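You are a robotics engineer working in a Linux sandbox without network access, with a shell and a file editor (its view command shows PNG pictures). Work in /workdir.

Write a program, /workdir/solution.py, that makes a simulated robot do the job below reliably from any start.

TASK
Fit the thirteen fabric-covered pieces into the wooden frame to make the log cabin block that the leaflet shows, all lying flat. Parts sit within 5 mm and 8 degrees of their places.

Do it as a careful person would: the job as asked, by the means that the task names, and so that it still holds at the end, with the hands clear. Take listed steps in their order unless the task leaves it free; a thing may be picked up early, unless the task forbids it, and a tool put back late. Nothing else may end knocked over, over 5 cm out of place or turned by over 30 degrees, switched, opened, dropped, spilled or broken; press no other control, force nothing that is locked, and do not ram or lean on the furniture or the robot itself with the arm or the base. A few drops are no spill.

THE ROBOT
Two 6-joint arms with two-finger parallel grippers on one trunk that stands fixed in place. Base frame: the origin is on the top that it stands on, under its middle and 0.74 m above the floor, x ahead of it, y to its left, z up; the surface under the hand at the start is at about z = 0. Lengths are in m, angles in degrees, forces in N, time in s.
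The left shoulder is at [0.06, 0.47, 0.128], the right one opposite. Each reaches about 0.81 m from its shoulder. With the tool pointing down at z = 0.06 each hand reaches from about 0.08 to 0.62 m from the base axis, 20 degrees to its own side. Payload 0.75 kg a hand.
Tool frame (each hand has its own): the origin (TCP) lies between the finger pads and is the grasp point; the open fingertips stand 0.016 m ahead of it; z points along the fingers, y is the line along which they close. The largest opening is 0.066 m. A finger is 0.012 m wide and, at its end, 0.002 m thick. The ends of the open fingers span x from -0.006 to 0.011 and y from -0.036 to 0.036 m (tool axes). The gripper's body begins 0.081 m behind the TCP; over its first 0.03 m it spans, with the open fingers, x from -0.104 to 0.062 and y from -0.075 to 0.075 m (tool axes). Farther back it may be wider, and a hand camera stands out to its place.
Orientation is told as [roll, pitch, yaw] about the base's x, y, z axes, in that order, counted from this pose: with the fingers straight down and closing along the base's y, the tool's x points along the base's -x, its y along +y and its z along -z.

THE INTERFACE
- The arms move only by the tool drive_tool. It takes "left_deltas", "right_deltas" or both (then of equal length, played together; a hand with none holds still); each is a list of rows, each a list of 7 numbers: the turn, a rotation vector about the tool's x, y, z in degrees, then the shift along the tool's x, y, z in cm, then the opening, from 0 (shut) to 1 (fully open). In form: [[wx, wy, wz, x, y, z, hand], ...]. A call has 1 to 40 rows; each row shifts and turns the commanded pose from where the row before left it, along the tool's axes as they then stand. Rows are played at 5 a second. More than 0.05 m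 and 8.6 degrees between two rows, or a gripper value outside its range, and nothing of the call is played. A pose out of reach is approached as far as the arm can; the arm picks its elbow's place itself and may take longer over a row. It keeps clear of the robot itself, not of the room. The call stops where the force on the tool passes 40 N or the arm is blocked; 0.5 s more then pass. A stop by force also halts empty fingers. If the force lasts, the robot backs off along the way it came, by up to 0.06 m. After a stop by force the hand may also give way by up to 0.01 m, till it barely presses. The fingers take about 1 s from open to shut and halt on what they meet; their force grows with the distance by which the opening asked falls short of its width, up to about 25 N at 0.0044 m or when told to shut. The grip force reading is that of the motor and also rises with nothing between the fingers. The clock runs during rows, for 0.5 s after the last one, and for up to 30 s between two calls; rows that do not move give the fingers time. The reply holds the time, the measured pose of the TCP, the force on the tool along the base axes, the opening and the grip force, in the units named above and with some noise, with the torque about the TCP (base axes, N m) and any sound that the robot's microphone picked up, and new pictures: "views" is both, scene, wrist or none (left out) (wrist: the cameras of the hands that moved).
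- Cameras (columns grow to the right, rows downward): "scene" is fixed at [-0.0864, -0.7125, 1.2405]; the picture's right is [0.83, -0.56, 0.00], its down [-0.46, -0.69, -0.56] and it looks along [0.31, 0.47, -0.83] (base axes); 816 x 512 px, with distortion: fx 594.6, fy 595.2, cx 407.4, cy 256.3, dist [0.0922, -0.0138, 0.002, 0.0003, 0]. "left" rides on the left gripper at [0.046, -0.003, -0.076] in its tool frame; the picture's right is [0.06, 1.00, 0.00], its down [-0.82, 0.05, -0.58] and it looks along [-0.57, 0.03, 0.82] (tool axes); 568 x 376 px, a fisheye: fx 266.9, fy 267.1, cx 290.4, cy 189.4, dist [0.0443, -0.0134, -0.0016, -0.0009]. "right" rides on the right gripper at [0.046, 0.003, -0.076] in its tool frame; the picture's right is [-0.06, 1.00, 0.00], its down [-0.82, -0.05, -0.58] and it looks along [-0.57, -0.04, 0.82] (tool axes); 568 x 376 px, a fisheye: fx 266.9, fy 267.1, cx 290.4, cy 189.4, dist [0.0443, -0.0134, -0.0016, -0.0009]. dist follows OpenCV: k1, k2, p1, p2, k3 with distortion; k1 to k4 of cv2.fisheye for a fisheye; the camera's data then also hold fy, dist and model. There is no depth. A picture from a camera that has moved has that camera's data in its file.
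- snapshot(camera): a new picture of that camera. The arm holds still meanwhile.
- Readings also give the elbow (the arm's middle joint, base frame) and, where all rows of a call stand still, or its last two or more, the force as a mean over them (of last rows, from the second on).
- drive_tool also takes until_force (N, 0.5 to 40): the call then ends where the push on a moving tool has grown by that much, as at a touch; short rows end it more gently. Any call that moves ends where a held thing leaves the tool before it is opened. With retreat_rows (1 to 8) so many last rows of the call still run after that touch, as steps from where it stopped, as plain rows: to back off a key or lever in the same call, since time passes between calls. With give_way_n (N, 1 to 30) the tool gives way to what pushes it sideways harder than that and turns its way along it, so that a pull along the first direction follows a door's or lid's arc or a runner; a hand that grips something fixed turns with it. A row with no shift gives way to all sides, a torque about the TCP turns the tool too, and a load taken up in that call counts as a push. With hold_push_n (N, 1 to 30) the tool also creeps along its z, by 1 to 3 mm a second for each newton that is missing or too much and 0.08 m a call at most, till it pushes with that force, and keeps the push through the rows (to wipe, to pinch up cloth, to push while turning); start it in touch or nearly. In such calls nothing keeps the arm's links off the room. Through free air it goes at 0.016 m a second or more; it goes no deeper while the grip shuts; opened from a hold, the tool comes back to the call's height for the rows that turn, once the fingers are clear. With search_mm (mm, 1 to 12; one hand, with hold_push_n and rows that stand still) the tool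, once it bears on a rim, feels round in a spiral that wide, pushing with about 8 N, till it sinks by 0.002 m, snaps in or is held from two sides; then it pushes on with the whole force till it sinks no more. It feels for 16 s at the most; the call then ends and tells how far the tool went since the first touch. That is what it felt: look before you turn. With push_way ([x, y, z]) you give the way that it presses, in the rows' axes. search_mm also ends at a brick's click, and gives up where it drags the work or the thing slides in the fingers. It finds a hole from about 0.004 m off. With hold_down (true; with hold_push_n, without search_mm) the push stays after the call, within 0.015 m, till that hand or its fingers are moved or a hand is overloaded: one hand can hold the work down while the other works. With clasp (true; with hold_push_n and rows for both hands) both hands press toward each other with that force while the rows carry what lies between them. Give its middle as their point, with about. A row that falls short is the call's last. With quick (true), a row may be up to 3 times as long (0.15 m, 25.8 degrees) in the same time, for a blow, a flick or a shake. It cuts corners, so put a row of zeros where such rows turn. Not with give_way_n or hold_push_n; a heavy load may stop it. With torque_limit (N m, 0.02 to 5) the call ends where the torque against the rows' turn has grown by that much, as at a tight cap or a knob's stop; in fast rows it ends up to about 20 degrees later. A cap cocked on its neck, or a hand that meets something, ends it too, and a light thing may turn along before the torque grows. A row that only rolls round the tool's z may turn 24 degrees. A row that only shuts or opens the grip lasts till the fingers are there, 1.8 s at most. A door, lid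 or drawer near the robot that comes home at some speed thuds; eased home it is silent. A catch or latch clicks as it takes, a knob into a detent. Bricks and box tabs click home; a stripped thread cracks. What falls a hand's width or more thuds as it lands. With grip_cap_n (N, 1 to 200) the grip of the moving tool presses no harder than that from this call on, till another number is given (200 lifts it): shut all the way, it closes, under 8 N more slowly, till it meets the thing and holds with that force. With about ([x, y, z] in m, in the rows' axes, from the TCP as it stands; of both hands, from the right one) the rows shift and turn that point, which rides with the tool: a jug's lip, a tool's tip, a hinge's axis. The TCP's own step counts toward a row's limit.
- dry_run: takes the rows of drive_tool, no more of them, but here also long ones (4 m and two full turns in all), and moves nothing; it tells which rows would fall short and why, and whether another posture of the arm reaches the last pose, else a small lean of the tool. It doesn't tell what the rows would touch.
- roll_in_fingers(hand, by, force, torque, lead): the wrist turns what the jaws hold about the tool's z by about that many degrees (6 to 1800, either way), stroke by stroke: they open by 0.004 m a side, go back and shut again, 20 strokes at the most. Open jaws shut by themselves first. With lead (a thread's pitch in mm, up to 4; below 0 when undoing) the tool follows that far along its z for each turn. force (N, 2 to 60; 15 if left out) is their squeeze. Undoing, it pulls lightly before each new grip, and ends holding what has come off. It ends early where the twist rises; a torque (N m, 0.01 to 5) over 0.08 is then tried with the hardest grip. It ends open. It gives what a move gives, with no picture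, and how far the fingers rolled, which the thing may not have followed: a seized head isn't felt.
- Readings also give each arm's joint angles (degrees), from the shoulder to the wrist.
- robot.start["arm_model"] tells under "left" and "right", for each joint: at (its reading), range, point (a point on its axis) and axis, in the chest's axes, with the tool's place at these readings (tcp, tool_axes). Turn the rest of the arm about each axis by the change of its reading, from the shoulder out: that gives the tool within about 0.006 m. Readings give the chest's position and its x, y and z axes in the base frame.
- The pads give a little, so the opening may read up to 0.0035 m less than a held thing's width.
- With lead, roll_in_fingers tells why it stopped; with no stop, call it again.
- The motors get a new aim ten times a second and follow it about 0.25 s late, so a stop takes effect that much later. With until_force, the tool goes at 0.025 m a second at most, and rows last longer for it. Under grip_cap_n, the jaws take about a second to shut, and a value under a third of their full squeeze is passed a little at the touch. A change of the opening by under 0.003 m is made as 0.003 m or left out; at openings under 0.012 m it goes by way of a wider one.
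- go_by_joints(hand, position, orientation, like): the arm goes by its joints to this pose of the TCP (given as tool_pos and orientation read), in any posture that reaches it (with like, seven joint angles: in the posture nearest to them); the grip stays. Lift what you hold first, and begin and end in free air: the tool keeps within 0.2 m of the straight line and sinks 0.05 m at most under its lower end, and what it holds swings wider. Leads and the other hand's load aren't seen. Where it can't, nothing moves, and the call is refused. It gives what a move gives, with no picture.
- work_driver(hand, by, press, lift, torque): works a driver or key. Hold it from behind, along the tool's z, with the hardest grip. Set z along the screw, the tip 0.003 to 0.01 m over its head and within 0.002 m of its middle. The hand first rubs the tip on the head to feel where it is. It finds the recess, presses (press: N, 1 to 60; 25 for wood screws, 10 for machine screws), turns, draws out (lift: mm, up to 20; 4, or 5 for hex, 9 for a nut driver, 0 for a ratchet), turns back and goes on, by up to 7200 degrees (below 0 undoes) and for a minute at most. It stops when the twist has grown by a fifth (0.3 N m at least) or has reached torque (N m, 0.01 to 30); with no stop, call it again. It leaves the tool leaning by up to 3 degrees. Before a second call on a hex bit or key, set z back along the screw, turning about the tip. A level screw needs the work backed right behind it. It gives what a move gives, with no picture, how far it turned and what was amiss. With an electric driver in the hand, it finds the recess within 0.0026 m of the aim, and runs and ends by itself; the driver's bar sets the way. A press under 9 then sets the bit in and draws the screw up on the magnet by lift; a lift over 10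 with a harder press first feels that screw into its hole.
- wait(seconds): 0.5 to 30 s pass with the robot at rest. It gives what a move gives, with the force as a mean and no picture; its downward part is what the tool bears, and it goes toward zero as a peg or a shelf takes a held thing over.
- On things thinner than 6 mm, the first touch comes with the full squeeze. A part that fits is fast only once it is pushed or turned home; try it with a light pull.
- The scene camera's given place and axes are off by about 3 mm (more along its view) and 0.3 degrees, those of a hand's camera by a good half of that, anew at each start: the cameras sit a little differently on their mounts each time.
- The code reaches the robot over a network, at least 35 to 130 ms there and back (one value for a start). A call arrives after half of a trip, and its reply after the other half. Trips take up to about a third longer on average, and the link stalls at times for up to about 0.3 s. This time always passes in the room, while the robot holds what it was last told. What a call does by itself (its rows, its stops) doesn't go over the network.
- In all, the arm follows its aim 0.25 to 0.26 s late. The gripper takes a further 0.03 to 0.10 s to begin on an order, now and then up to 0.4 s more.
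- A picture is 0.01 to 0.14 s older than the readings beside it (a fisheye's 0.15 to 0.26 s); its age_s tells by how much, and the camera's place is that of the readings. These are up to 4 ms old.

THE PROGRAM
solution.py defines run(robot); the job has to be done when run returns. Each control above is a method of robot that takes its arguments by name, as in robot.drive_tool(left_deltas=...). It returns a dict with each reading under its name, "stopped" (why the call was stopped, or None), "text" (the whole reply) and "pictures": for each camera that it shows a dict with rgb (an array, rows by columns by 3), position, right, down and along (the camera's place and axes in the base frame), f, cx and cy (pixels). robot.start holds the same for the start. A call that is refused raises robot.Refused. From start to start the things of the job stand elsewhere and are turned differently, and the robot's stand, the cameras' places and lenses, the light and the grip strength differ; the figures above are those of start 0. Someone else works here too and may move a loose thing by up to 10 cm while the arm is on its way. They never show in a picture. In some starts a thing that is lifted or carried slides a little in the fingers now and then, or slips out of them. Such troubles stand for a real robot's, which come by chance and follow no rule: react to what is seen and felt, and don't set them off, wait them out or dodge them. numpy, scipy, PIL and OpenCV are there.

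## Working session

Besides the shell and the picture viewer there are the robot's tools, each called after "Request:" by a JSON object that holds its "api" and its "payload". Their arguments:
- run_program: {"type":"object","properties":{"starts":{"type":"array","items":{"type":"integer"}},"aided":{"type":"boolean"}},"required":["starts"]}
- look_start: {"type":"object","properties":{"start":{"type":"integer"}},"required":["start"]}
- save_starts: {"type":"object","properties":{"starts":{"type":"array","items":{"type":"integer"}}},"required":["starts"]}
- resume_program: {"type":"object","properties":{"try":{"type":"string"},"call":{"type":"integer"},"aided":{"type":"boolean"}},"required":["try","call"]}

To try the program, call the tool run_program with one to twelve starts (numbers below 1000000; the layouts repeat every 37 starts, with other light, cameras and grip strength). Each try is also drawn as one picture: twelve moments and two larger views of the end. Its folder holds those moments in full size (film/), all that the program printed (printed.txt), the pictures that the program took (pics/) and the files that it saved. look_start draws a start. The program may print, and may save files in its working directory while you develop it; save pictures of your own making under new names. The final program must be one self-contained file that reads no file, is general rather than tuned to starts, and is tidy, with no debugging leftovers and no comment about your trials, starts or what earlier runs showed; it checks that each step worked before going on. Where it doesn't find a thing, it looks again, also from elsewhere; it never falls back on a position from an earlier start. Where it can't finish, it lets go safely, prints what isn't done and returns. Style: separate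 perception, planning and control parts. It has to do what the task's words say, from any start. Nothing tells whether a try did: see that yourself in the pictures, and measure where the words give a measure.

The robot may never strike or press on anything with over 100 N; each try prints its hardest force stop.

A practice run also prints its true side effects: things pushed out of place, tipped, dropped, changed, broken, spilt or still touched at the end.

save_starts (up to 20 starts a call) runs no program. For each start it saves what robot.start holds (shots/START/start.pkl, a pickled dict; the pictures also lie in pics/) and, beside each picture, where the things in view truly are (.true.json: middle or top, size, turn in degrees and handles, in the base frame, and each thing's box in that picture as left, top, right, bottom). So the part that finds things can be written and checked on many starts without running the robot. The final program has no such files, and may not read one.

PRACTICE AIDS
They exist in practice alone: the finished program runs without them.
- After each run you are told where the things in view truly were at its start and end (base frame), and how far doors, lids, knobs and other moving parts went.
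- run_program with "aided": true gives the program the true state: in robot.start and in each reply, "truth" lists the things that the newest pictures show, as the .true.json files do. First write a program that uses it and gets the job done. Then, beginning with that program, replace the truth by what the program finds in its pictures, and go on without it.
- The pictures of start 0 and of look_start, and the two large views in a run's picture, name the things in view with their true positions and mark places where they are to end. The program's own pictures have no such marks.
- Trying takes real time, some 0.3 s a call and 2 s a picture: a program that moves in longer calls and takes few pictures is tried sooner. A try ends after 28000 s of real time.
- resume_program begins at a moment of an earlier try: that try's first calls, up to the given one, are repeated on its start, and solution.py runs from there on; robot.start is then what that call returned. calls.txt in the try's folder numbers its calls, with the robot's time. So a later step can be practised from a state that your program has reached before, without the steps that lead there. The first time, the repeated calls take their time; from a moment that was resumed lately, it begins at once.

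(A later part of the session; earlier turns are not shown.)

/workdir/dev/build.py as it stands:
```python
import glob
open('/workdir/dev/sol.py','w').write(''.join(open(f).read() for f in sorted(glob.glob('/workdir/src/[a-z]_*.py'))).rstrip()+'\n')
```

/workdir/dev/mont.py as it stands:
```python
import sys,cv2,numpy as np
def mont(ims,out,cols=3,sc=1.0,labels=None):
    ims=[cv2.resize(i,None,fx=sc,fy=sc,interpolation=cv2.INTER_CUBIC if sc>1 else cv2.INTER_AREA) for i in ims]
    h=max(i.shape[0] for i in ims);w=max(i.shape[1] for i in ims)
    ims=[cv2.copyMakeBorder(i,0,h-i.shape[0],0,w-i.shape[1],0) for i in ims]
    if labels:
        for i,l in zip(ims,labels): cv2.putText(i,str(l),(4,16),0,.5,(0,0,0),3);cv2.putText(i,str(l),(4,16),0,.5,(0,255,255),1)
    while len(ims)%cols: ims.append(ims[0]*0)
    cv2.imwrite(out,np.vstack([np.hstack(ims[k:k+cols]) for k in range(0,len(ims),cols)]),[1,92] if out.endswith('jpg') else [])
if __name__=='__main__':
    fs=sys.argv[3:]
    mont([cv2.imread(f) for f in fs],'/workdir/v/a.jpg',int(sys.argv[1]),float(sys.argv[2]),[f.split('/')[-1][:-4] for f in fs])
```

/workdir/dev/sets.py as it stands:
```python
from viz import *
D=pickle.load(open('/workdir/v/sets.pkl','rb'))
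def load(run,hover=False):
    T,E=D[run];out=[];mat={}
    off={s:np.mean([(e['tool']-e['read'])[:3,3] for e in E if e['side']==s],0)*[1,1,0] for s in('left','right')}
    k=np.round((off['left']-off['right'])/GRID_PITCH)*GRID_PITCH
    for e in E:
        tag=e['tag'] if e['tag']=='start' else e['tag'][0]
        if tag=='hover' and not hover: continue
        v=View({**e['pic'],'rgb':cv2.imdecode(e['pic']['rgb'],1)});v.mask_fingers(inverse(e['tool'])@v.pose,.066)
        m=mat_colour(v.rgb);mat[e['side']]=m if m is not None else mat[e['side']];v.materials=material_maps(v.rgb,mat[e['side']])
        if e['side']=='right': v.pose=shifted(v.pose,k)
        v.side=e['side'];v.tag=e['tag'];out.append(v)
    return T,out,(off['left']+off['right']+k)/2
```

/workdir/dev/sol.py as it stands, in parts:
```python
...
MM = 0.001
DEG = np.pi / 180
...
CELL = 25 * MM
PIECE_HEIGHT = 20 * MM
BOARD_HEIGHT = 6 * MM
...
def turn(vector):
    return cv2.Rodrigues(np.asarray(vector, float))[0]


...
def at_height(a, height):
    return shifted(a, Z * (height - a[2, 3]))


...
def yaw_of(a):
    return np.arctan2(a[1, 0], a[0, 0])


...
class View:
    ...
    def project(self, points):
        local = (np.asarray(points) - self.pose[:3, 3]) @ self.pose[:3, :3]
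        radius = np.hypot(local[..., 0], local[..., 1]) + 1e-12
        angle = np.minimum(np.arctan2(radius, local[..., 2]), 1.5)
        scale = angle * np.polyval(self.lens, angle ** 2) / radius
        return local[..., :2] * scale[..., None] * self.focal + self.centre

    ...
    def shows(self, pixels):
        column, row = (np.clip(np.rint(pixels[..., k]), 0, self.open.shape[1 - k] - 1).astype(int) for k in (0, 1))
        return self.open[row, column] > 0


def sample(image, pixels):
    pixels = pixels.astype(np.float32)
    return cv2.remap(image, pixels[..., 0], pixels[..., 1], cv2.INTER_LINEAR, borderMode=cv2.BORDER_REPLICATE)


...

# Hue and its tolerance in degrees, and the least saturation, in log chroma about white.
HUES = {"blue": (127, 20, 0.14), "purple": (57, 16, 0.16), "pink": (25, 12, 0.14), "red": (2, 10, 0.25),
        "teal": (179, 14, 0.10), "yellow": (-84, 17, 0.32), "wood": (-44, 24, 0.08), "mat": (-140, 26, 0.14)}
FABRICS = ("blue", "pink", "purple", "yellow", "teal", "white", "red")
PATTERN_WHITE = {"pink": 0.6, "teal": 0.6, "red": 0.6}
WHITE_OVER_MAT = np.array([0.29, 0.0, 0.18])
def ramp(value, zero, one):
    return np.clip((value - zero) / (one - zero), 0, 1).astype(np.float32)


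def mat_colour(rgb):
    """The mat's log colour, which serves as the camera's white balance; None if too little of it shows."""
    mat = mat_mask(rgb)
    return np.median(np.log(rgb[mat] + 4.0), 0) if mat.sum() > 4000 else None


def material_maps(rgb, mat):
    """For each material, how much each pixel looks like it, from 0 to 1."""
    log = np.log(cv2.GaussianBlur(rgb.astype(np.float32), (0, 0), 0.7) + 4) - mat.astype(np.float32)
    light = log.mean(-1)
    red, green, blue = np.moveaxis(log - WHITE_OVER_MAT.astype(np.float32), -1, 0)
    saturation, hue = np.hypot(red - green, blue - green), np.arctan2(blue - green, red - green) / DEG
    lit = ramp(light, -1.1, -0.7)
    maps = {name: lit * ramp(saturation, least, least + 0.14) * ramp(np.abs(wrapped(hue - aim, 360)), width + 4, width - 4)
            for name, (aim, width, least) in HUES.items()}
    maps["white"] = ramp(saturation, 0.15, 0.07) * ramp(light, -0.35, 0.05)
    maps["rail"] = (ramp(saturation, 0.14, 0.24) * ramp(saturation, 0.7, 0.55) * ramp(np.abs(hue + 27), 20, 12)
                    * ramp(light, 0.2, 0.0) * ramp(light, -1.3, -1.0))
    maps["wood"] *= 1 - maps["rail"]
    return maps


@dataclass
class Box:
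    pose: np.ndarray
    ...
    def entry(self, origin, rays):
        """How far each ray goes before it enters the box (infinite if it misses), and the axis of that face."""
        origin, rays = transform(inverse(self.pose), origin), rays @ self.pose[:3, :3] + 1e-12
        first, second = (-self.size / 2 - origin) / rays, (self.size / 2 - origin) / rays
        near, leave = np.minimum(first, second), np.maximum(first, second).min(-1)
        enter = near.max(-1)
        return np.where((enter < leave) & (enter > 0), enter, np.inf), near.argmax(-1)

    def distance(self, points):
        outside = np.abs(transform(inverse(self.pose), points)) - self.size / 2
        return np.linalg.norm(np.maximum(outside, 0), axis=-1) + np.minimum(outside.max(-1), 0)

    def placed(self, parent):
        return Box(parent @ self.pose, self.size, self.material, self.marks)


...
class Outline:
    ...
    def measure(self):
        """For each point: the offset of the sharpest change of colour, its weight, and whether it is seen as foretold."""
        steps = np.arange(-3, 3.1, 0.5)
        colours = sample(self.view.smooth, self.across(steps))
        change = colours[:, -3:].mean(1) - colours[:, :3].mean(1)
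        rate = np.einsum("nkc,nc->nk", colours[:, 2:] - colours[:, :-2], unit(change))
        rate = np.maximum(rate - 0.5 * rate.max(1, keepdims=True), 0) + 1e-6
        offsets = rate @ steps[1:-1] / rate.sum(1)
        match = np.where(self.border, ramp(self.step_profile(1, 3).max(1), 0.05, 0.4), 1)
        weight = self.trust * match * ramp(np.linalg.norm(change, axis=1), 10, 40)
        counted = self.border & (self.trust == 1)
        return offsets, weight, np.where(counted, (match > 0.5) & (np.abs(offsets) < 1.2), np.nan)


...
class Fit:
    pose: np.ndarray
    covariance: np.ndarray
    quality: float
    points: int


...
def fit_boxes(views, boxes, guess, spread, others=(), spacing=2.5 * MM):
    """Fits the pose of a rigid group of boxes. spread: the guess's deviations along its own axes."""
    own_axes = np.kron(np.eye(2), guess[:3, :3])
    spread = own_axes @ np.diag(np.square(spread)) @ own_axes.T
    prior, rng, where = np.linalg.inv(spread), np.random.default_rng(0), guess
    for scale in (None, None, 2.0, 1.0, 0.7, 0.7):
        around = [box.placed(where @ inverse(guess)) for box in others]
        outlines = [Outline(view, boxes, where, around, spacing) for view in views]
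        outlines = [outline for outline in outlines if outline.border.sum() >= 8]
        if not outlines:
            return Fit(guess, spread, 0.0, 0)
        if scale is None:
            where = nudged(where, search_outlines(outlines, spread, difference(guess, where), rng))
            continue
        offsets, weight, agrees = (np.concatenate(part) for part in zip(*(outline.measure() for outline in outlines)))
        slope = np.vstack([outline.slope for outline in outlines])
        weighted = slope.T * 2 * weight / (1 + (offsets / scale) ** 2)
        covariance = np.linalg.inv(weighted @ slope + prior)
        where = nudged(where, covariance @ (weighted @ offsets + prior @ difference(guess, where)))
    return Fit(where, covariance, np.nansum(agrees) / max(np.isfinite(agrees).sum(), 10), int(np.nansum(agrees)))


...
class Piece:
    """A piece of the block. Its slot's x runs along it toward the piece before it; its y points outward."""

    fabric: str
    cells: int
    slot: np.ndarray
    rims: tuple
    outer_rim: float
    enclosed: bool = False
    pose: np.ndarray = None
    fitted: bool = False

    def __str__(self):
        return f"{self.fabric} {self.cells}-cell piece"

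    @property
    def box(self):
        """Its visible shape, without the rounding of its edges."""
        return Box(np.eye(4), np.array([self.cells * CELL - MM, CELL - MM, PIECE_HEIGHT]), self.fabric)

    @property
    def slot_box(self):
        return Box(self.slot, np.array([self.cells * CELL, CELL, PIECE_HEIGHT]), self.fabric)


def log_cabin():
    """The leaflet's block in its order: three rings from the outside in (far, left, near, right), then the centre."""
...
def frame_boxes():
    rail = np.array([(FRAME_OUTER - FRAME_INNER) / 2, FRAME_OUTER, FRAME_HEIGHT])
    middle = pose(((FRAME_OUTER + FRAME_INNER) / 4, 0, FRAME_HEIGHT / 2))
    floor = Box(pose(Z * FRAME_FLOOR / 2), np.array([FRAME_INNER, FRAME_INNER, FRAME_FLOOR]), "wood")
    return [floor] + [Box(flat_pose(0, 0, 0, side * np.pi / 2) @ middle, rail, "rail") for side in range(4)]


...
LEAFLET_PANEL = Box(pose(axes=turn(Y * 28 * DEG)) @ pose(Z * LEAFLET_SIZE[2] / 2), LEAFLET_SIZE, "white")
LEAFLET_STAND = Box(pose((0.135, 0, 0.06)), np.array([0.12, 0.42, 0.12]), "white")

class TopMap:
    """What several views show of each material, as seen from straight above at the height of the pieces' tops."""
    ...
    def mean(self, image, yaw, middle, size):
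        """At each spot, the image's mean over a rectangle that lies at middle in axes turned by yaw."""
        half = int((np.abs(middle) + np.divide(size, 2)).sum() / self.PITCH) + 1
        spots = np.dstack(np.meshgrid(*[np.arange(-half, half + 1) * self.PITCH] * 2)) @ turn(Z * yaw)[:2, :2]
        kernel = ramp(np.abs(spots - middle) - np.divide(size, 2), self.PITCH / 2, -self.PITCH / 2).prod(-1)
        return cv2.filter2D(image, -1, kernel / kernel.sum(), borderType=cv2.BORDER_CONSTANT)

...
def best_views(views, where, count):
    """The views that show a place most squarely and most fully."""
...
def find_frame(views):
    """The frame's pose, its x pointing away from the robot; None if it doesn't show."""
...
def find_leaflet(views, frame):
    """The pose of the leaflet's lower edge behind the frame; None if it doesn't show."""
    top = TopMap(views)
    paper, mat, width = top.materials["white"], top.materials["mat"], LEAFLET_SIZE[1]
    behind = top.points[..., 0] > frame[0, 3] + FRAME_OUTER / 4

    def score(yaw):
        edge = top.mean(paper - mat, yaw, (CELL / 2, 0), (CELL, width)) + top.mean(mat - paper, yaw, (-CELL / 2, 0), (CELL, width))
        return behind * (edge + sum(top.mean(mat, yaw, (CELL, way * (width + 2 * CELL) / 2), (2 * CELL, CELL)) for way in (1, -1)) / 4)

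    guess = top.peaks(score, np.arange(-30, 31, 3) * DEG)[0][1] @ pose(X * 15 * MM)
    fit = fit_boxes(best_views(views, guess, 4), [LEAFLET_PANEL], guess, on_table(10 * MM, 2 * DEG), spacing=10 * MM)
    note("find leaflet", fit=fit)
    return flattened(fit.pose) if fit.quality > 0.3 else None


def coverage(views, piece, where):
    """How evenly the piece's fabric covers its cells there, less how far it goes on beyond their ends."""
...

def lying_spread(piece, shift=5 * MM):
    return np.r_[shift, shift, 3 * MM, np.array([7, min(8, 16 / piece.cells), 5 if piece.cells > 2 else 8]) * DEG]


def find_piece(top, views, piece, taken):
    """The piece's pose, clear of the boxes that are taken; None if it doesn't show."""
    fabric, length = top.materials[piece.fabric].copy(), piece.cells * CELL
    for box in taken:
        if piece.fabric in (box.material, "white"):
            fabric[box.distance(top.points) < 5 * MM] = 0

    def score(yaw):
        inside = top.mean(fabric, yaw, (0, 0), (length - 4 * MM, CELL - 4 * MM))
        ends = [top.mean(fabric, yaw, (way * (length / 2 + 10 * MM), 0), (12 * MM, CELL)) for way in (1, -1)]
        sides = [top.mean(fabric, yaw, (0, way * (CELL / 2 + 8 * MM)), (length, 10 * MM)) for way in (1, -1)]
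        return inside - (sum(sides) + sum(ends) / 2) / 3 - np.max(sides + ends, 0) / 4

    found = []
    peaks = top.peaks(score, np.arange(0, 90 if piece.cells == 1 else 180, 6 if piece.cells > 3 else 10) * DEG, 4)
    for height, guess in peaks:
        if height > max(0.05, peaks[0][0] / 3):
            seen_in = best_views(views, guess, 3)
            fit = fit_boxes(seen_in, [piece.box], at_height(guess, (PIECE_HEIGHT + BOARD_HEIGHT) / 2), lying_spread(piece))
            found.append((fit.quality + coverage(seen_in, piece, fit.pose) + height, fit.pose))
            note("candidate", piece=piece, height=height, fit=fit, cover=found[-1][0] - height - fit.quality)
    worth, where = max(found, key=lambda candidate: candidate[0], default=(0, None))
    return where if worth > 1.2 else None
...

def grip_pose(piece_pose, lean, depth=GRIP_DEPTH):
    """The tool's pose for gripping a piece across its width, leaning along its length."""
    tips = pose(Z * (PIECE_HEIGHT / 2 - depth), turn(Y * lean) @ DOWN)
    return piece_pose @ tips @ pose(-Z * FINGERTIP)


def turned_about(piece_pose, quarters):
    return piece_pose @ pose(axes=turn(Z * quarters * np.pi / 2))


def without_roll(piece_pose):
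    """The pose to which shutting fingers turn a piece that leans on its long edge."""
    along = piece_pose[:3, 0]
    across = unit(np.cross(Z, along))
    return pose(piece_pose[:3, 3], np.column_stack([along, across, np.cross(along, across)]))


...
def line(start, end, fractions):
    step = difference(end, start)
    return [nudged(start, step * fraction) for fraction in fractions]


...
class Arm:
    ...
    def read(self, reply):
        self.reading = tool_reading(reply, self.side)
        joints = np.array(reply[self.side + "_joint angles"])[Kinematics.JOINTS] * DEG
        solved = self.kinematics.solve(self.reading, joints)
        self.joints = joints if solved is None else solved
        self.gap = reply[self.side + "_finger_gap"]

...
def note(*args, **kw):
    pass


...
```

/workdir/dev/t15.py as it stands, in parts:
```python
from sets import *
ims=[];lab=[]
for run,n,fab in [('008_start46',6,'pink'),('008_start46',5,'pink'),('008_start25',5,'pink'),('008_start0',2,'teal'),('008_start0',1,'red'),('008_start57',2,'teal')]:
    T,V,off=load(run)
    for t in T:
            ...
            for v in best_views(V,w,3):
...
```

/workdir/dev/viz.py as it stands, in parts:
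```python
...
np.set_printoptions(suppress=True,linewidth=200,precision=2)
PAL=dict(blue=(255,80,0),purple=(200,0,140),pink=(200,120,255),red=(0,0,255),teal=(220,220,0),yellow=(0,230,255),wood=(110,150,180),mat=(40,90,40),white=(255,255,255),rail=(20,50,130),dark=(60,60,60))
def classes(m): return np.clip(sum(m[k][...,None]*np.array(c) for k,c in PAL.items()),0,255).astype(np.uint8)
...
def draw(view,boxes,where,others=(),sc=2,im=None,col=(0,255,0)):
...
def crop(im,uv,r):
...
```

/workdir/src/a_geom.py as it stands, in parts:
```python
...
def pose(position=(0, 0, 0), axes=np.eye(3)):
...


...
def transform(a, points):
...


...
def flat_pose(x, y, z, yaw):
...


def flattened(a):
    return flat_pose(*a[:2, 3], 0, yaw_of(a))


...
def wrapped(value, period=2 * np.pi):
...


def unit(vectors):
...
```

View /workdir/v/a.jpg

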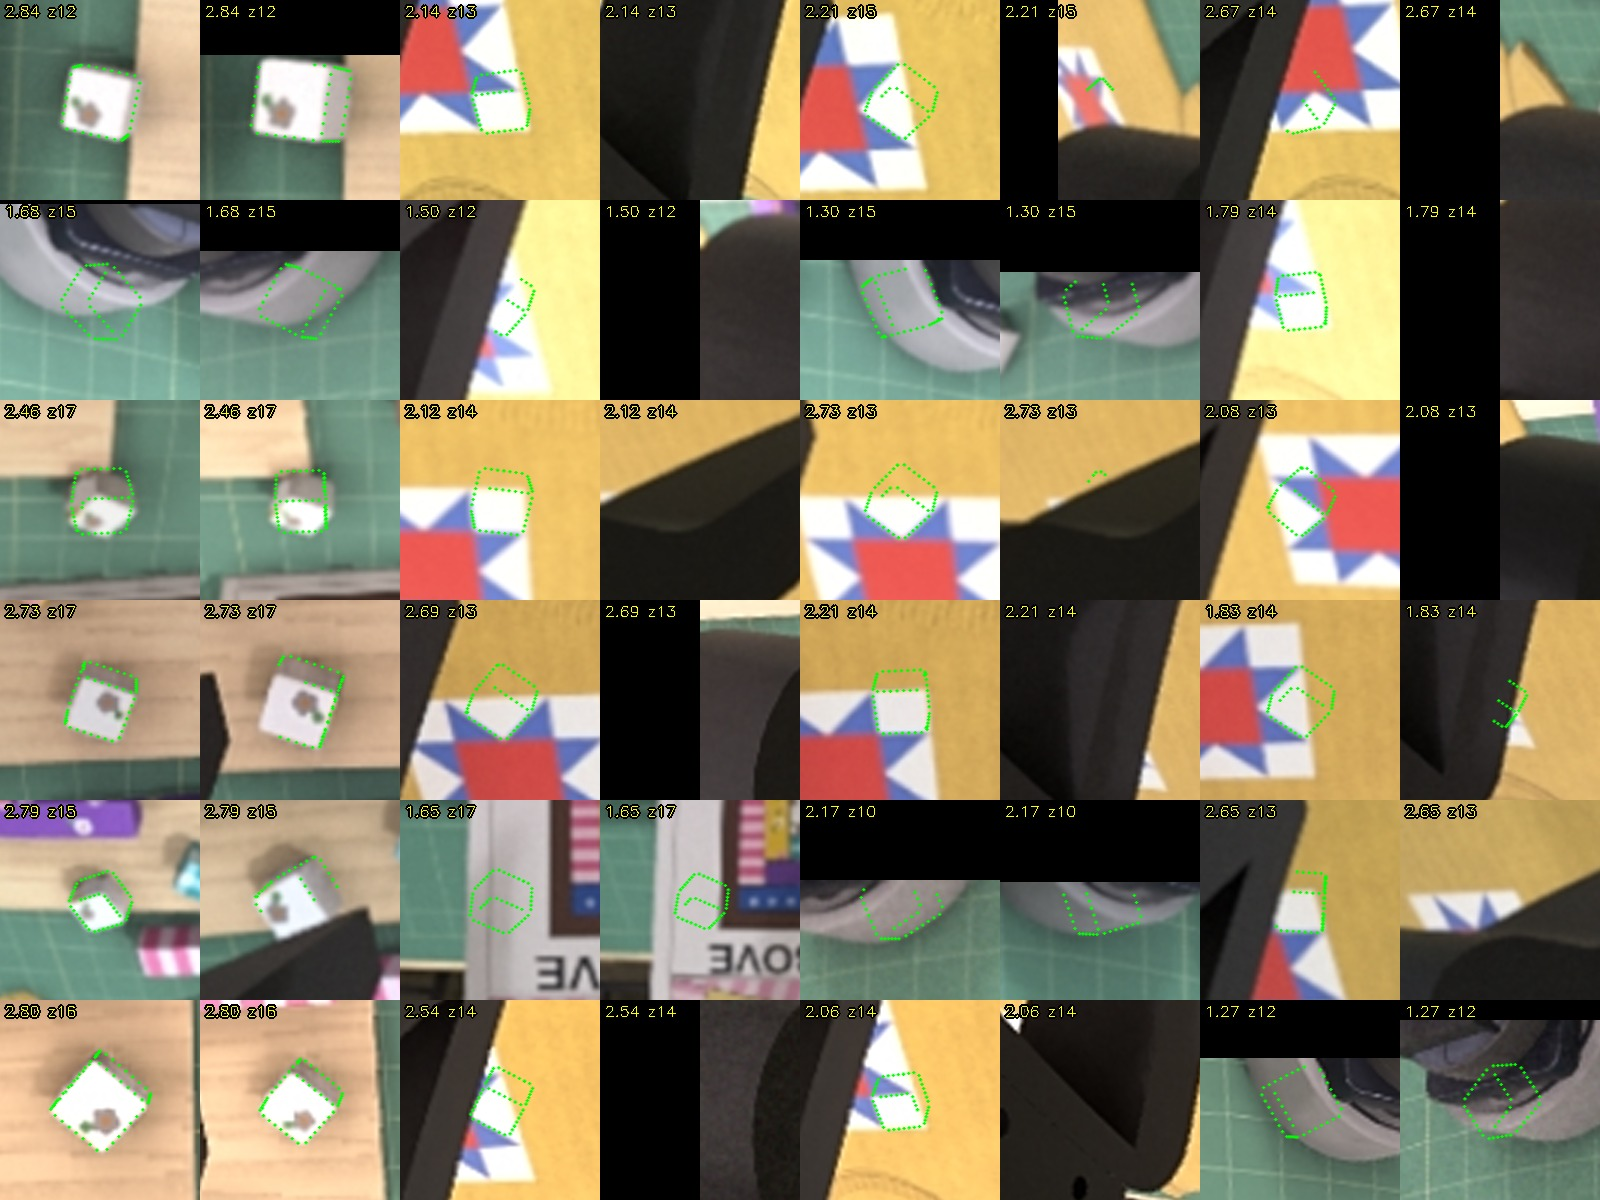

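```bash
cd /workdir/dev; sed -i 's/,dark=(60,60,60)//' viz.py; rm ../v/a.jpg; python3 t15.py
```

```text
(no output)
```

View /workdir/v/a.jpg

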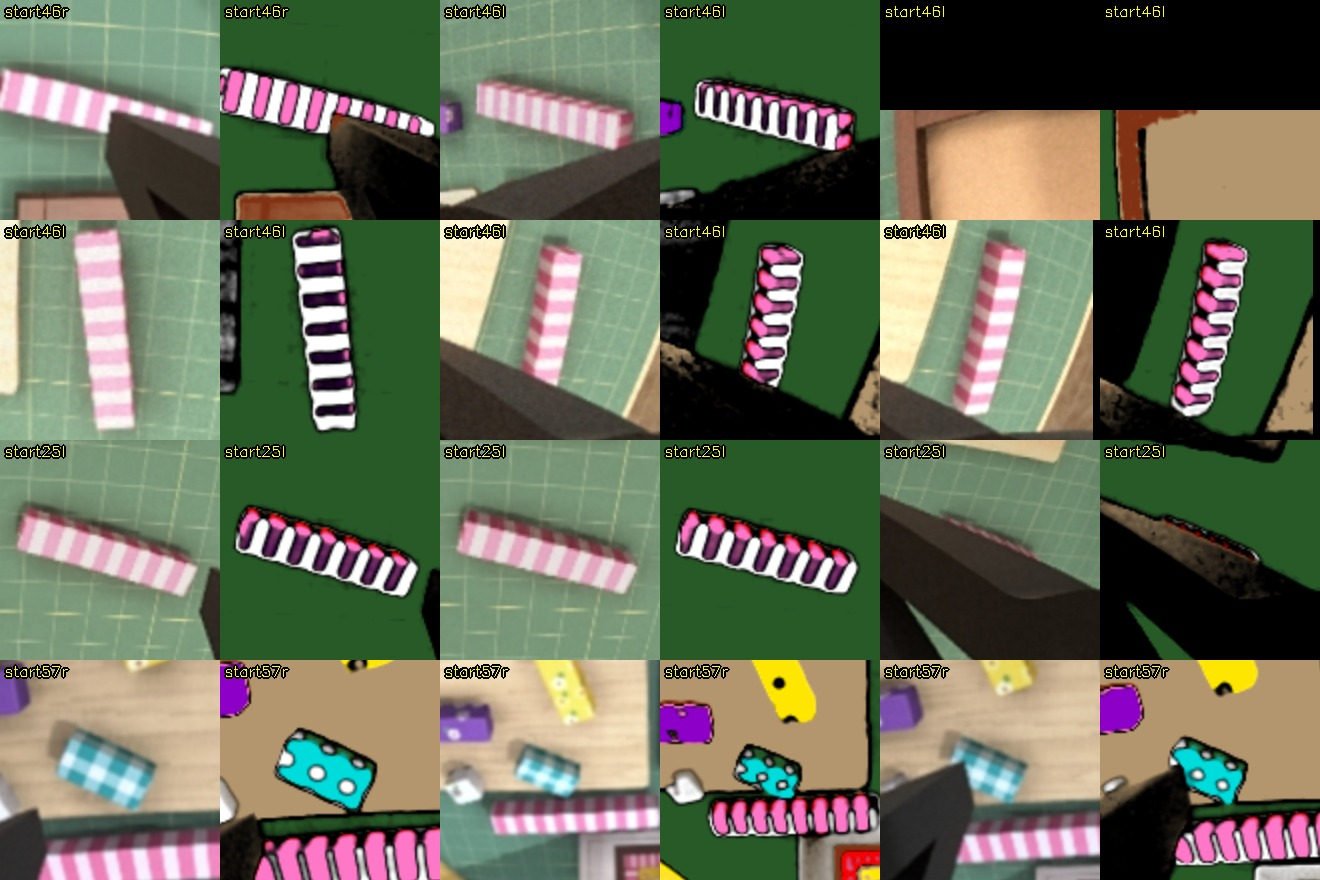

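```bash
cd /workdir/dev; cat > t16.py <<'E'
from sets import *
S={}
rng=np.random.default_rng(0)
for run in D:
    T,V,off=load(run,True)
    F=find_frame([v for v in V if v.tag=='start' or v.tag[0]=='survey']);t=[t for t in T if 'frame' in t['name']][0];off=(F[:3,3]-t['centre'])*[1,1,0]
    B=[]
    for v in V:
        m=mat_colour(v.rgb)
        if m is None: v.f=None;continue
        log=np.log(cv2.GaussianBlur(v.rgb.astype(np.float32),(0,0),.7)+4)-m.astype(np.float32);c=log-WHITE_OVER_MAT.astype(np.float32)
        v.f=np.dstack([c[...,0]-c[...,1],c[...,2]-c[...,1],log.mean(-1)])
    def grab(w,size,name=None):
        P=transform(w,(rng.random((150,3))-.5)*[size[0],size[1],0]+[0,0,size[2]/2]);out=[];ev=dict.fromkeys(FABRICS,0)
        for v in V:
            if v.f is None: continue
            px=v.project(P);d=unit(P-v.pose[:3,3]);ok=v.shows(px)&(d[:,2]<-.7)
            for b in B: ok&=np.isinf(b.entry(v.pose[:3,3],d)[0])
            if ok.sum()<20: continue
            out.append(sample(v.f,px[ok][None])[0])
            for k in ev: ev[k]+=sample(v.materials[k],px[ok][None]).sum()*(.15 if k=='white' else 1)
        if out: S.setdefault(name or max(ev,key=ev.get),[]).append(np.vstack(out))
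    P=[t for t in T if 'fabric' in t['name']]
    for t in P:
        if t['tilt']<3: grab(flat_pose(*(t['centre']+off),t['yaw']*DEG),np.array(t['size'])-[.009,.009,0])
    B=[Box(flat_pose(*(t['centre']+off),t['yaw']*DEG),np.array(t['size'])+.01,'') for t in P]
    for t in T:
        if 'board' in t['name']: grab(flat_pose(*(t['centre']+off),t['yaw']*DEG),np.array(t['size'])-[.02,.02,0],'board')
    grab(F@pose(Z*.005),np.array([.13,.13,.01]),'floor')
    for b in frame_boxes()[1:]: grab(F@b.pose,b.size-[.008,.008,0],'rail')
S={k:np.vstack(v) for k,v in S.items()};pickle.dump(S,open('../v/col.pkl','wb'))
E
python3 t16.py; cat > t17.py <<'E'
from viz import *
S=pickle.load(open('../v/col.pkl','rb'));ims=[];lab=[]
for k,f in S.items():
    h=np.arctan2(f[:,1],f[:,0])/DEG;s=np.hypot(f[:,0],f[:,1]);out=[]
    for val,lo,hi,st in((s,0,1.4,.2),(f[:,2],-1,1.2,.5)):
        H=np.histogram2d(val,wrapped(h-30,360)+30,(90,180),((lo,hi),(-150,210)))[0][::-1]
        im=cv2.applyColorMap(cv2.resize((np.log1p(H)/np.log1p(H.max())*255).astype(np.uint8),(360,180),interpolation=0),cv2.COLORMAP_INFERNO)
        for a in range(-150,210,30): cv2.line(im,(a+150,0),(a+150,180),(60,90,60) if a else (0,200,0),1)
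        for a in np.arange(lo,hi,st): y=int(180-(a-lo)/(hi-lo)*180);cv2.line(im,(0,y),(360,y),(60,90,60) if abs(a)>1e-6 else (0,200,0),1)
        out.append(im)
    ims.append(cv2.copyMakeBorder(np.vstack(out),0,4,0,4,0,value=(255,255,255)));lab.append(k)
mont(ims,'../v/a.jpg',5,1,lab)
E
python3 t17.py
```

```text
Traceback (most recent call last):
  File "/workdir/dev/t16.py", line 6, in <module>
    F=find_frame([v for v in V if v.tag=='start' or v.tag[0]=='survey']);t=[t for t in T if 'frame' in t['name']][0];off=(F[:3,3]-t['centre'])*[1,1,0]
                                                                                                                          ~^^^^^^
TypeError: 'NoneType' object is not subscriptable
Traceback (most recent call last):
  File "/workdir/dev/t17.py", line 2, in <module>
    S=pickle.load(open('../v/col.pkl','rb'));ims=[];lab=[]
                  ~~~~^^^^^^^^^^^^^^^^^^^^^
FileNotFoundError: [Errno 2] No such file or directory: '../v/col.pkl'
```

View /workdir/v/a.jpg

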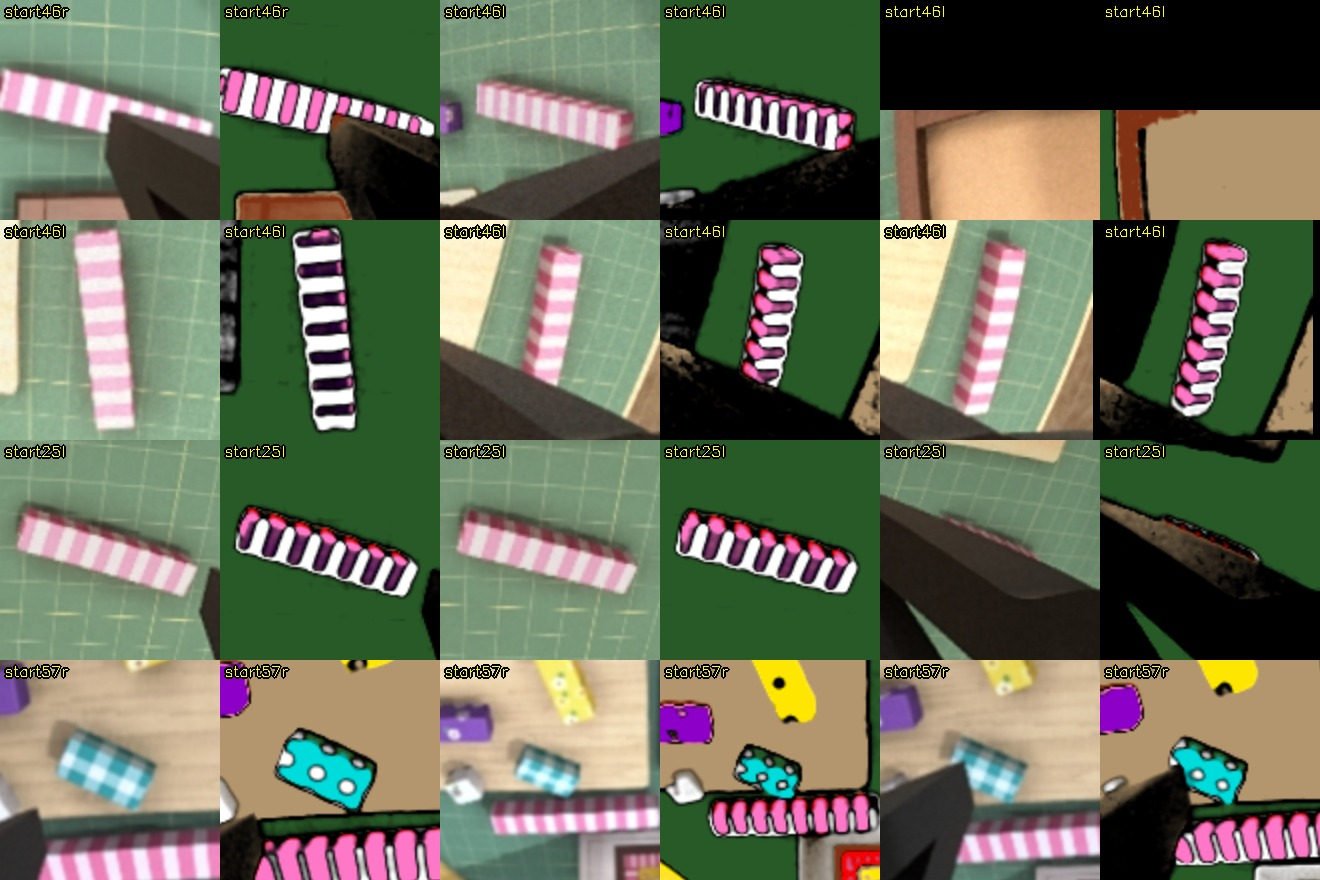

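```bash
cd /workdir/dev; rm ../v/a.jpg; sed -i "s/v.tag=='start' or v.tag\[0\]=='survey'/isinstance(v.tag,str)/" t16.py; python3 t16.py && python3 t17.py
```

```text
(no output)
```

View /workdir/v/a.jpg

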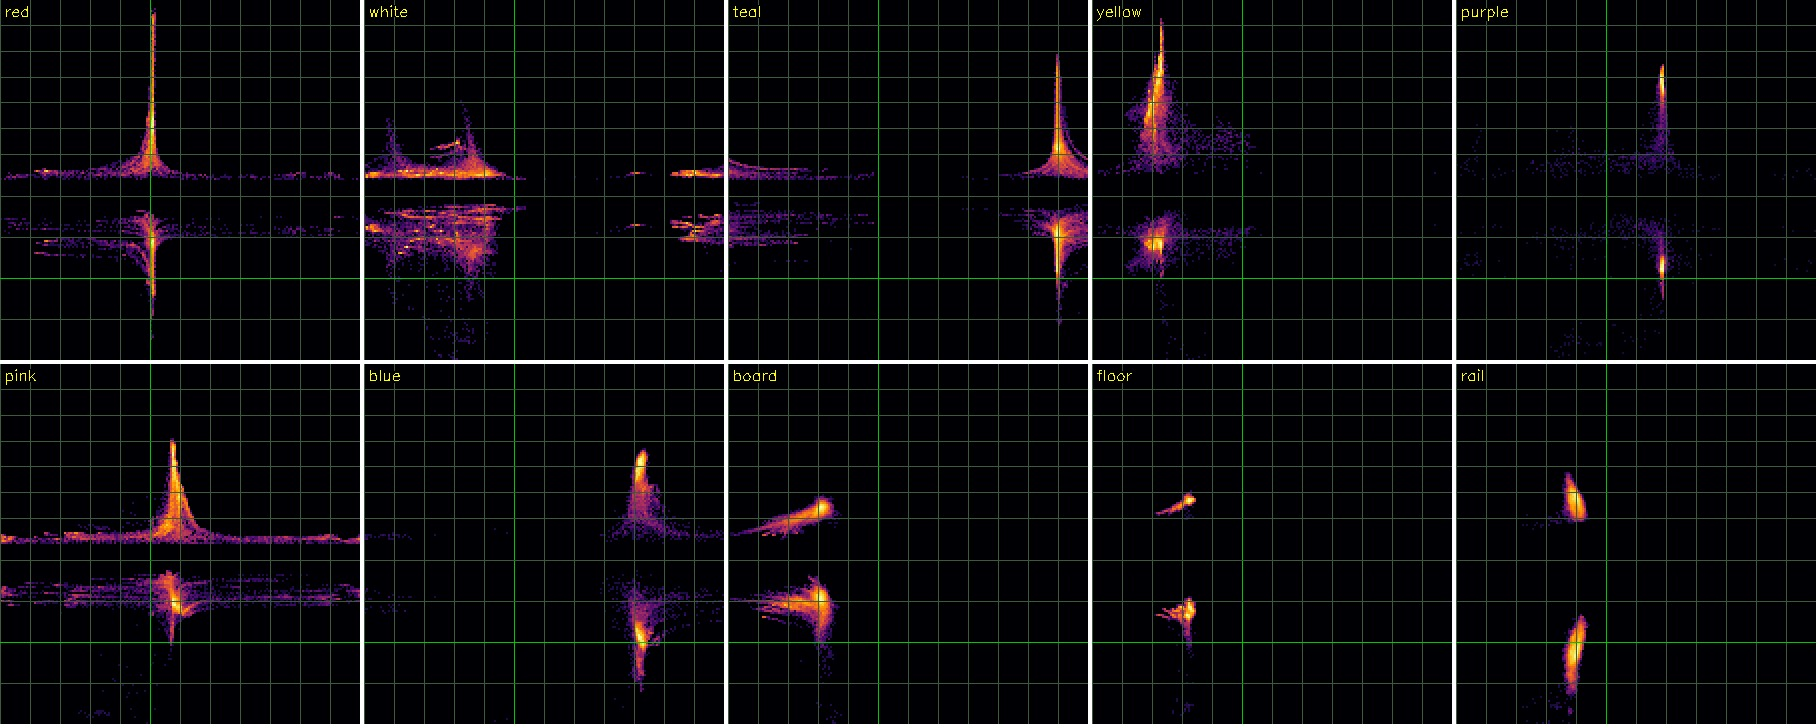

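```bash
cd /workdir; python3 - <<'E'
p='/workdir/src/c_colour.py';s=open(p).read()
a=s.index('# Hue and its tolerance');b=s.index('PATTERN_WHITE =')
s=s[:a]+'''# Hue and its tolerance in degrees, and the least saturation, in log chroma about white.
HUES = {"blue": (127, 18, 0.19), "purple": (58, 9, 0.3), "pink": (31, 18, 0.12), "red": (1, 10, 0.2),
        "teal": (180, 14, 0.13), "yellow": (-85, 16, 0.37), "wood": (-77, 34, 0.11), "rail": (-29, 14, 0.16),
        "mat": (-140, 26, 0.2)}
'''+s[b:]
a=s.index('    lit = ramp(light');b=s.index('@dataclass\nclass Box')
s=s[:a]+'''    lit = ramp(light, -1.3, -0.9)
    maps = {name: lit * ramp(saturation, 0.7 * least, 1.3 * least) * ramp(np.abs(wrapped(hue - aim, 360)), width + 3, width - 3)
            for name, (aim, width, least) in HUES.items()}
    maps["white"] = ramp(saturation + 0.04 * ramp(light, 0.1, 0.4), 0.16, 0.1) * ramp(light, -0.35, 0.05)
    maps["wood"] *= 1 - maps["yellow"]
    return maps


'''+s[b:]
s=s.replace('''        """For each point: the offset of the sharpest change of colour, its weight, and whether it is seen as foretold."""''','''        """For each point: the offset of the sharpest change of colour, its weight, and its trust if it is a border."""''')
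s=s.replace('''        counted = self.border & (self.trust == 1)
        return offsets, weight, np.where(counted, (match > 0.5) & (np.abs(offsets) < 1.2), np.nan)''','''        return offsets, weight, self.trust * self.border, (match > 0.5) & (np.abs(offsets) < 1.2)''')
s=s.replace('''"""For each point: the offset of the sharpest change of colour, its weight, and its trust if it is a border."""''','''"""For each point: the offset of the sharpest change of colour, its weight, its say, and whether it is as foretold."""''')
s=s.replace("offsets, weight, agrees = (","offsets, weight, say, agrees = (")
s=s.replace("return Fit(where, covariance, np.nansum(agrees) / max(np.isfinite(agrees).sum(), 10), int(np.nansum(agrees)))","return Fit(where, covariance, say @ agrees / max(say.sum(), 10), weight @ agrees)")
s=s.replace("    points: int\n","    support: float\n")
open(p,'w').write(s)

p='/workdir/src/d_block.py';s=open(p).read()
s=s.replace('''LEAFLET_STAND = ''','''MAST = Box(pose(Z * 0.1), np.array([0.08, 0.08, 0.2]), "white")
LEAFLET_STAND = ''').replace("pose((0.135, 0, 0.06))","pose((0.13, 0, 0.06))")
a=s.index('def find_piece(')
s=s[:a]+'''def fit_lying(views, piece, guess, others=()):
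    """Fits a piece near a guess. A square is tried at three turns."""
    turns = (0, 30 * DEG, -30 * DEG) if piece.cells == 1 else (0,)
    spread = np.r_[5 * MM, 5 * MM, 3 * MM, np.array([7, min(8, 16 / piece.cells), 5 if piece.cells > 2 else 8]) * DEG]
    fits = [fit_boxes(views, [piece.box], guess @ pose(axes=turn(Z * angle)), spread, others) for angle in turns]
    return max(fits, key=lambda fit: fit.support * fit.quality)


def piece_candidates(top, views, piece, taken):
    """The worth and pose of the places, clear of the boxes that are taken, that look like the piece."""
    length = piece.cells * CELL
    cloth = cv2.morphologyEx(top.materials["yellow"], cv2.MORPH_OPEN, np.ones((15, 15), np.uint8))
    cloth = cv2.morphologyEx(cloth, cv2.MORPH_CLOSE, np.ones((61, 61), np.uint8))
    fabric = top.materials[piece.fabric] * (1 - 0.9 * cv2.dilate(cloth, np.ones((5, 5), np.uint8)))
    for box in taken:
        if piece.fabric in (box.material, "white") or box.size[2] > CELL:
            fabric[box.distance(top.points) < 5 * MM] = 0

    def score(yaw):
        inside = top.mean(fabric, yaw, (0, 0), (length - 4 * MM, CELL - 4 * MM))
        ends = [top.mean(fabric, yaw, (way * (length / 2 + 10 * MM), 0), (12 * MM, CELL)) for way in (1, -1)]
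        sides = [top.mean(fabric, yaw, (0, way * (CELL / 2 + 8 * MM)), (length, 10 * MM)) for way in (1, -1)]
        return inside - (sum(sides) + sum(ends) / 2) / 3 - np.max(sides + ends, 0) / 4

    peaks = top.peaks(score, np.arange(0, 90 if piece.cells == 1 else 180, 6 if piece.cells > 3 else 10) * DEG, 4)
    for height, guess in peaks:
        if height > max(0.05, 0.4 * peaks[0][0]):
            seen_in = best_views(views, guess, 3)
            fit = fit_lying(seen_in, piece, at_height(guess, (PIECE_HEIGHT + BOARD_HEIGHT) / 2))
            cover = coverage(seen_in, piece, fit.pose)
            note("candidate", piece=piece, height=height, fit=fit, cover=cover)
            yield fit.quality + cover + min(2 * height, 1), fit.pose


def find_pieces(views, pieces, taken):
    """The poses of those pieces that the views show. White is sought last, as other prints hold white too."""
    top, found = TopMap(views, [box for box in taken if box.size[2] > CELL]), {}
    for white in (False, True):
        boxes = taken + [piece.box.placed(where) for piece, where in found.items()]
        candidates = [(worth, piece, where) for piece in pieces if (piece.fabric == "white") == white
                      for worth, where in piece_candidates(top, views, piece, boxes) if worth > 1.5]
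        for _, piece, where in sorted(candidates, key=lambda candidate: -candidate[0]):
            middles = transform(where, np.outer(np.arange(piece.cells) - (piece.cells - 1) / 2, X * CELL))
            if piece not in found and all(other.box.placed(place).distance(middles).min() > 0 for other, place in found.items()):
                found[piece] = where
    return found
'''
a=s.index('def lying_spread');b=s.index('def fit_lying')
s=s[:a]+s[b:]
s=s.replace('''    paper, mat, width = top''','''    paper, mat, width = top''')
open(p,'w').write(s)
E
python3 dev/build.py; cd dev; cat > t13.py <<'E'
from sets import *
import sol,time,sys
C=[]
sol.note=lambda tag,**k:C.append((tag,k))
for run in list(D)[int(sys.argv[1])::2]:
    T,V,off=load(run);t0=time.time();C.clear()
    F=find_frame(V);t=[t for t in T if 'frame' in t['name']][0];off=(F[:3,3]-t['centre'])*[1,1,0]
    L=find_leaflet(V,F)
    s='%s frame q%.2f yaw %.1f'%(run,C[0][1]['fit'].quality,yaw_of(F)/DEG-t['yaw']-90)+' leaflet q%.2f'%C[1][1]['fit'].quality
    if L is None: L=C[1][1]['fit'].pose
    C.clear();P=log_cabin();found=find_pieces(V,P,[LEAFLET_PANEL.placed(L),MAST]);print(s,'%.1fs'%(time.time()-t0))
    for p in P:
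        out=[];bad=p not in found
        for _,k in C:
            if k['piece'] is not p: continue
            e=min(np.linalg.norm(k['fit'].pose[:3,3]-off-t['centre']) for t in T if 'fabric' in t['name'] and round(t['size'][0]/CELL)==p.cells)
            w=min(1,2*k['height'])+k['cover']+k['fit'].quality;ch=k['fit'].pose is found.get(p)
            out.append('%s%.2f(%.1f %.1f %.1f e%.0f)'%('*' if ch else '',w,k['height'],k['fit'].quality,k['cover'],e*1000))
            bad|=(e>.006 or w<2.2) if ch else (w>2.2 and e>.006)
        if bad: print('  ',p,*out)
E
(python3 t13.py 0 > /tmp/a0 &  python3 t13.py 1 > /tmp/a1; wait); cat /tmp/a0 /tmp/a1
```

```text
007_start2 frame q0.97 yaw 0.2 leaflet q0.90 20.9s
   blue 7-cell piece *2.32(0.9 0.7 0.6 e1) 2.32(0.8 0.8 0.5 e269)
   pink 6-cell piece *2.76(0.7 0.9 0.9 e1) 2.21(0.6 0.8 0.4 e151) 0.57(0.4 0.8 -0.9 e22) 0.05(0.3 0.7 -1.2 e39)
   yellow 4-cell piece 2.08(0.7 0.6 0.5 e151)
   red 1-cell piece *2.92(0.8 0.9 1.0 e1) 2.49(0.3 0.9 0.9 e741)
008_start0 frame q0.92 yaw 0.3 leaflet q0.86 22.7s
   blue 7-cell piece *2.94(0.9 1.0 1.0 e3) 2.23(0.7 0.9 0.4 e187)
   teal 2-cell piece *2.09(0.4 0.5 0.8 e7) 1.49(0.3 0.7 0.2 e164) 1.30(0.2 0.9 -0.0 e169)
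   white 1-cell piece 1.47(0.7 0.4 0.1 e86) 1.14(0.7 0.3 -0.2 e127) 2.22(0.6 0.6 0.6 e127) 1.49(0.6 0.5 -0.0 e308)
   red 1-cell piece *2.12(0.4 0.4 1.0 e6) 1.05(0.2 0.8 -0.2 e252) 1.26(0.2 1.0 -0.1 e259)
008_start41 frame q0.95 yaw -0.5 leaflet q0.89 21.7s
   blue 7-cell piece *2.91(0.9 0.9 1.0 e3) 2.29(0.8 0.8 0.5 e236)
   blue 6-cell piece *2.94(0.9 1.0 1.0 e1) 2.21(0.6 0.9 0.3 e231) 2.26(0.6 0.9 0.4 e240)
   white 1-cell piece *2.68(0.8 0.7 1.0 e4) 1.61(0.6 0.4 0.2 e487) 2.63(0.5 0.7 1.0 e350) 2.58(0.5 0.8 0.8 e360)
008_start46 frame q0.99 yaw -0.1 leaflet q0.99 22.7s
   blue 7-cell piece *2.93(0.9 0.9 1.0 e5) 2.44(0.8 0.8 0.7 e228)
   white 1-cell piece *2.77(0.9 0.8 1.0 e1) 2.37(0.8 0.6 0.7 e471) 1.51(0.6 0.3 0.2 e459) 1.56(0.6 0.7 -0.1 e316)
008_start25 frame q0.93 yaw 0.1 leaflet q0.79 24.3s
   white 2-cell piece *2.82(0.7 0.9 1.0 e9) 1.87(0.7 0.5 0.4 e554) 1.78(0.6 0.5 0.3 e112) 1.69(0.5 0.5 0.2 e377)
008_start35 frame q0.96 yaw 0.0 leaflet q0.86 23.4s
   blue 7-cell piece *2.98(0.9 1.0 1.0 e0) 2.26(0.8 0.7 0.5 e197)
   purple 5-cell piece *2.82(0.9 0.9 0.9 e0) 2.30(0.7 0.9 0.4 e191) 0.24(0.4 0.6 -1.2 e32)
   white 1-cell piece *2.78(0.8 0.8 1.0 e2) 1.39(0.8 0.6 -0.2 e386) 2.62(0.5 0.7 0.9 e315) 1.46(0.4 0.7 -0.1 e313)
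007_start7 frame q0.92 yaw -0.0 leaflet q0.83 22.0s
   purple 5-cell piece *2.73(0.9 0.9 0.9 e1) 2.40(0.8 0.8 0.6 e355) -0.15(0.4 0.6 -1.5 e371)
   white 1-cell piece *2.86(0.8 0.9 1.0 e1) 1.86(0.7 0.7 0.2 e365) 1.42(0.6 0.3 0.2 e111) 2.28(0.5 0.5 0.8 e216)
008_start40 frame q0.98 yaw 0.3 leaflet q0.81 23.7s
   white 2-cell piece *2.85(0.9 0.9 0.9 e1) 2.25(0.5 0.5 0.7 e376) 1.26(0.4 0.4 0.0 e167) 1.30(0.4 0.4 0.1 e425)
   white 1-cell piece *2.78(0.8 0.8 1.0 e1) 2.01(0.7 0.8 0.2 e211) 2.08(0.6 0.6 0.5 e427) 2.43(0.5 0.6 0.9 e417)
008_start6 frame q0.95 yaw -0.0 leaflet q0.90 22.9s
   pink 5-cell piece 2.30(0.6 0.9 0.4 e140) 1.92(0.6 0.9 0.0 e143) *2.80(0.6 0.9 0.9 e2) 0.27(0.3 0.7 -1.1 e26)
   purple 5-cell piece *2.75(0.9 0.9 0.9 e0) 2.20(0.8 0.8 0.4 e334)
   white 1-cell piece *2.83(0.8 0.8 1.0 e1) 2.31(0.8 0.3 1.0 e649) 1.87(0.7 0.5 0.4 e336) 1.84(0.7 0.8 0.1 e317)
008_start57 frame q0.93 yaw -0.0 leaflet q0.85 24.6s
   teal 2-cell piece *2.30(0.8 0.5 0.8 e10) 1.95(0.6 0.8 0.2 e323) 1.83(0.5 0.9 -0.1 e337)
   white 1-cell piece 1.65(0.8 0.4 0.3 e255) *2.69(0.8 0.7 1.0 e2) 1.93(0.7 0.8 0.2 e140) 2.33(0.4 0.5 0.9 e576)
008_start30 frame q0.85 yaw 0.1 leaflet q0.94 25.2s
   white 2-cell piece *2.92(0.9 1.0 0.9 e1) 2.39(0.7 0.5 0.9 e526) 1.74(0.6 0.3 0.4 e201) 1.79(0.6 0.6 0.2 e62)
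   white 1-cell piece *2.91(0.9 0.9 1.0 e2) 2.76(0.9 0.8 1.0 e389) 1.56(0.7 0.4 0.1 e317) 2.04(0.6 0.8 0.2 e158)
008_start73 frame q0.96 yaw 0.1 leaflet q0.91 22.8s
   white 2-cell piece 2.81(0.8 0.9 0.9 e1) 1.59(0.6 0.3 0.3 e359) 1.29(0.6 0.2 0.1 e389) *2.06(0.5 0.7 0.3 e400)
   white 1-cell piece 2.77(0.9 0.8 1.0 e1) *2.81(0.6 0.8 1.0 e373) 1.11(0.5 0.1 0.1 e234) 0.60(0.5 0.4 -0.7 e197)
```

```bash
cd /workdir; python3 - <<'E'
p='/workdir/src/d_block.py';s=open(p).read()
s=s.replace('''            cover = coverage(seen_in, piece, fit.pose)
''','''            cover = min(coverage(seen_in, piece, turned_about(fit.pose, quarters)) for quarters in piece.turns)
''').replace("yield fit.quality + cover + min(2 * height, 1), fit.pose","yield fit.quality + cover + height, fit.pose").replace("if worth > 1.5]","if worth > 1.4]")
s=s.replace('''    @property
    def box(self):''','''    @property
    def turns(self):
        """The quarter turns that leave it looking the same."""
        return range(0, 4, 1 if self.cells == 1 else 2)

    @property
    def box(self):''')
open(p,'w').write(s)
p='/workdir/src/f_plan.py';s=open(p).read()
a=s.index('def turned_about');b=s.index('def without_roll');t=s[a:b].replace('piece_pose','a');s=s[:a]+s[b:]
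open(p,'w').write(s)
p='/workdir/src/a_geom.py';s=open(p).read()
s=s.replace('def flattened(a):',t+'def flattened(a):');open(p,'w').write(s)
E
python3 dev/build.py; cd dev; cat > t14.py <<'E'
from sets import *
import sol,time,sys
C=[];ims=[];lab=[]
sol.note=lambda tag,**k:C.append((tag,k))
for run,i in [('008_start57',9),('008_start25',10),('008_start0',9),('008_start0',12),('008_start46',0),('008_start41',11)]:
    T,V,off=load(run);C.clear()
    F=find_frame(V);L=find_leaflet(V,F);p=log_cabin()[i];t=[t for t in T if 'frame' in t['name']][0];off=(F[:3,3]-t['centre'])*[1,1,0]
    w=find_pieces(V,[p],[LEAFLET_PANEL.placed(L),MAST])[p]
    t=min((t for t in T if 'fabric' in t['name']),key=lambda t:np.linalg.norm(t['centre']+off-w[:3,3]));print(run,(w[:3,3]-off-t['centre'])*1000,t['tilt'])
    for v in best_views(V,w,3):
        ims.append(crop(draw(v,[p.box],w,sc=3),v.project(w[:3,3])*3,130));lab.append(run[4:])
mont(ims,'../v/a.jpg',6,1,lab)
E
rm ../v/a.jpg; python3 t14.py
```

```text
008_start57 [ 8.18 -5.8  -2.28] 0
008_start25 [ 0.5  -7.23  5.66] 0
008_start0 [ 1.42  6.71 -1.18] 0
008_start0 [-3.41 -0.2  -5.14] 0
008_start46 [ 0.89 -3.14  3.96] 0
008_start41 [0.56 1.3  4.09] 0
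```

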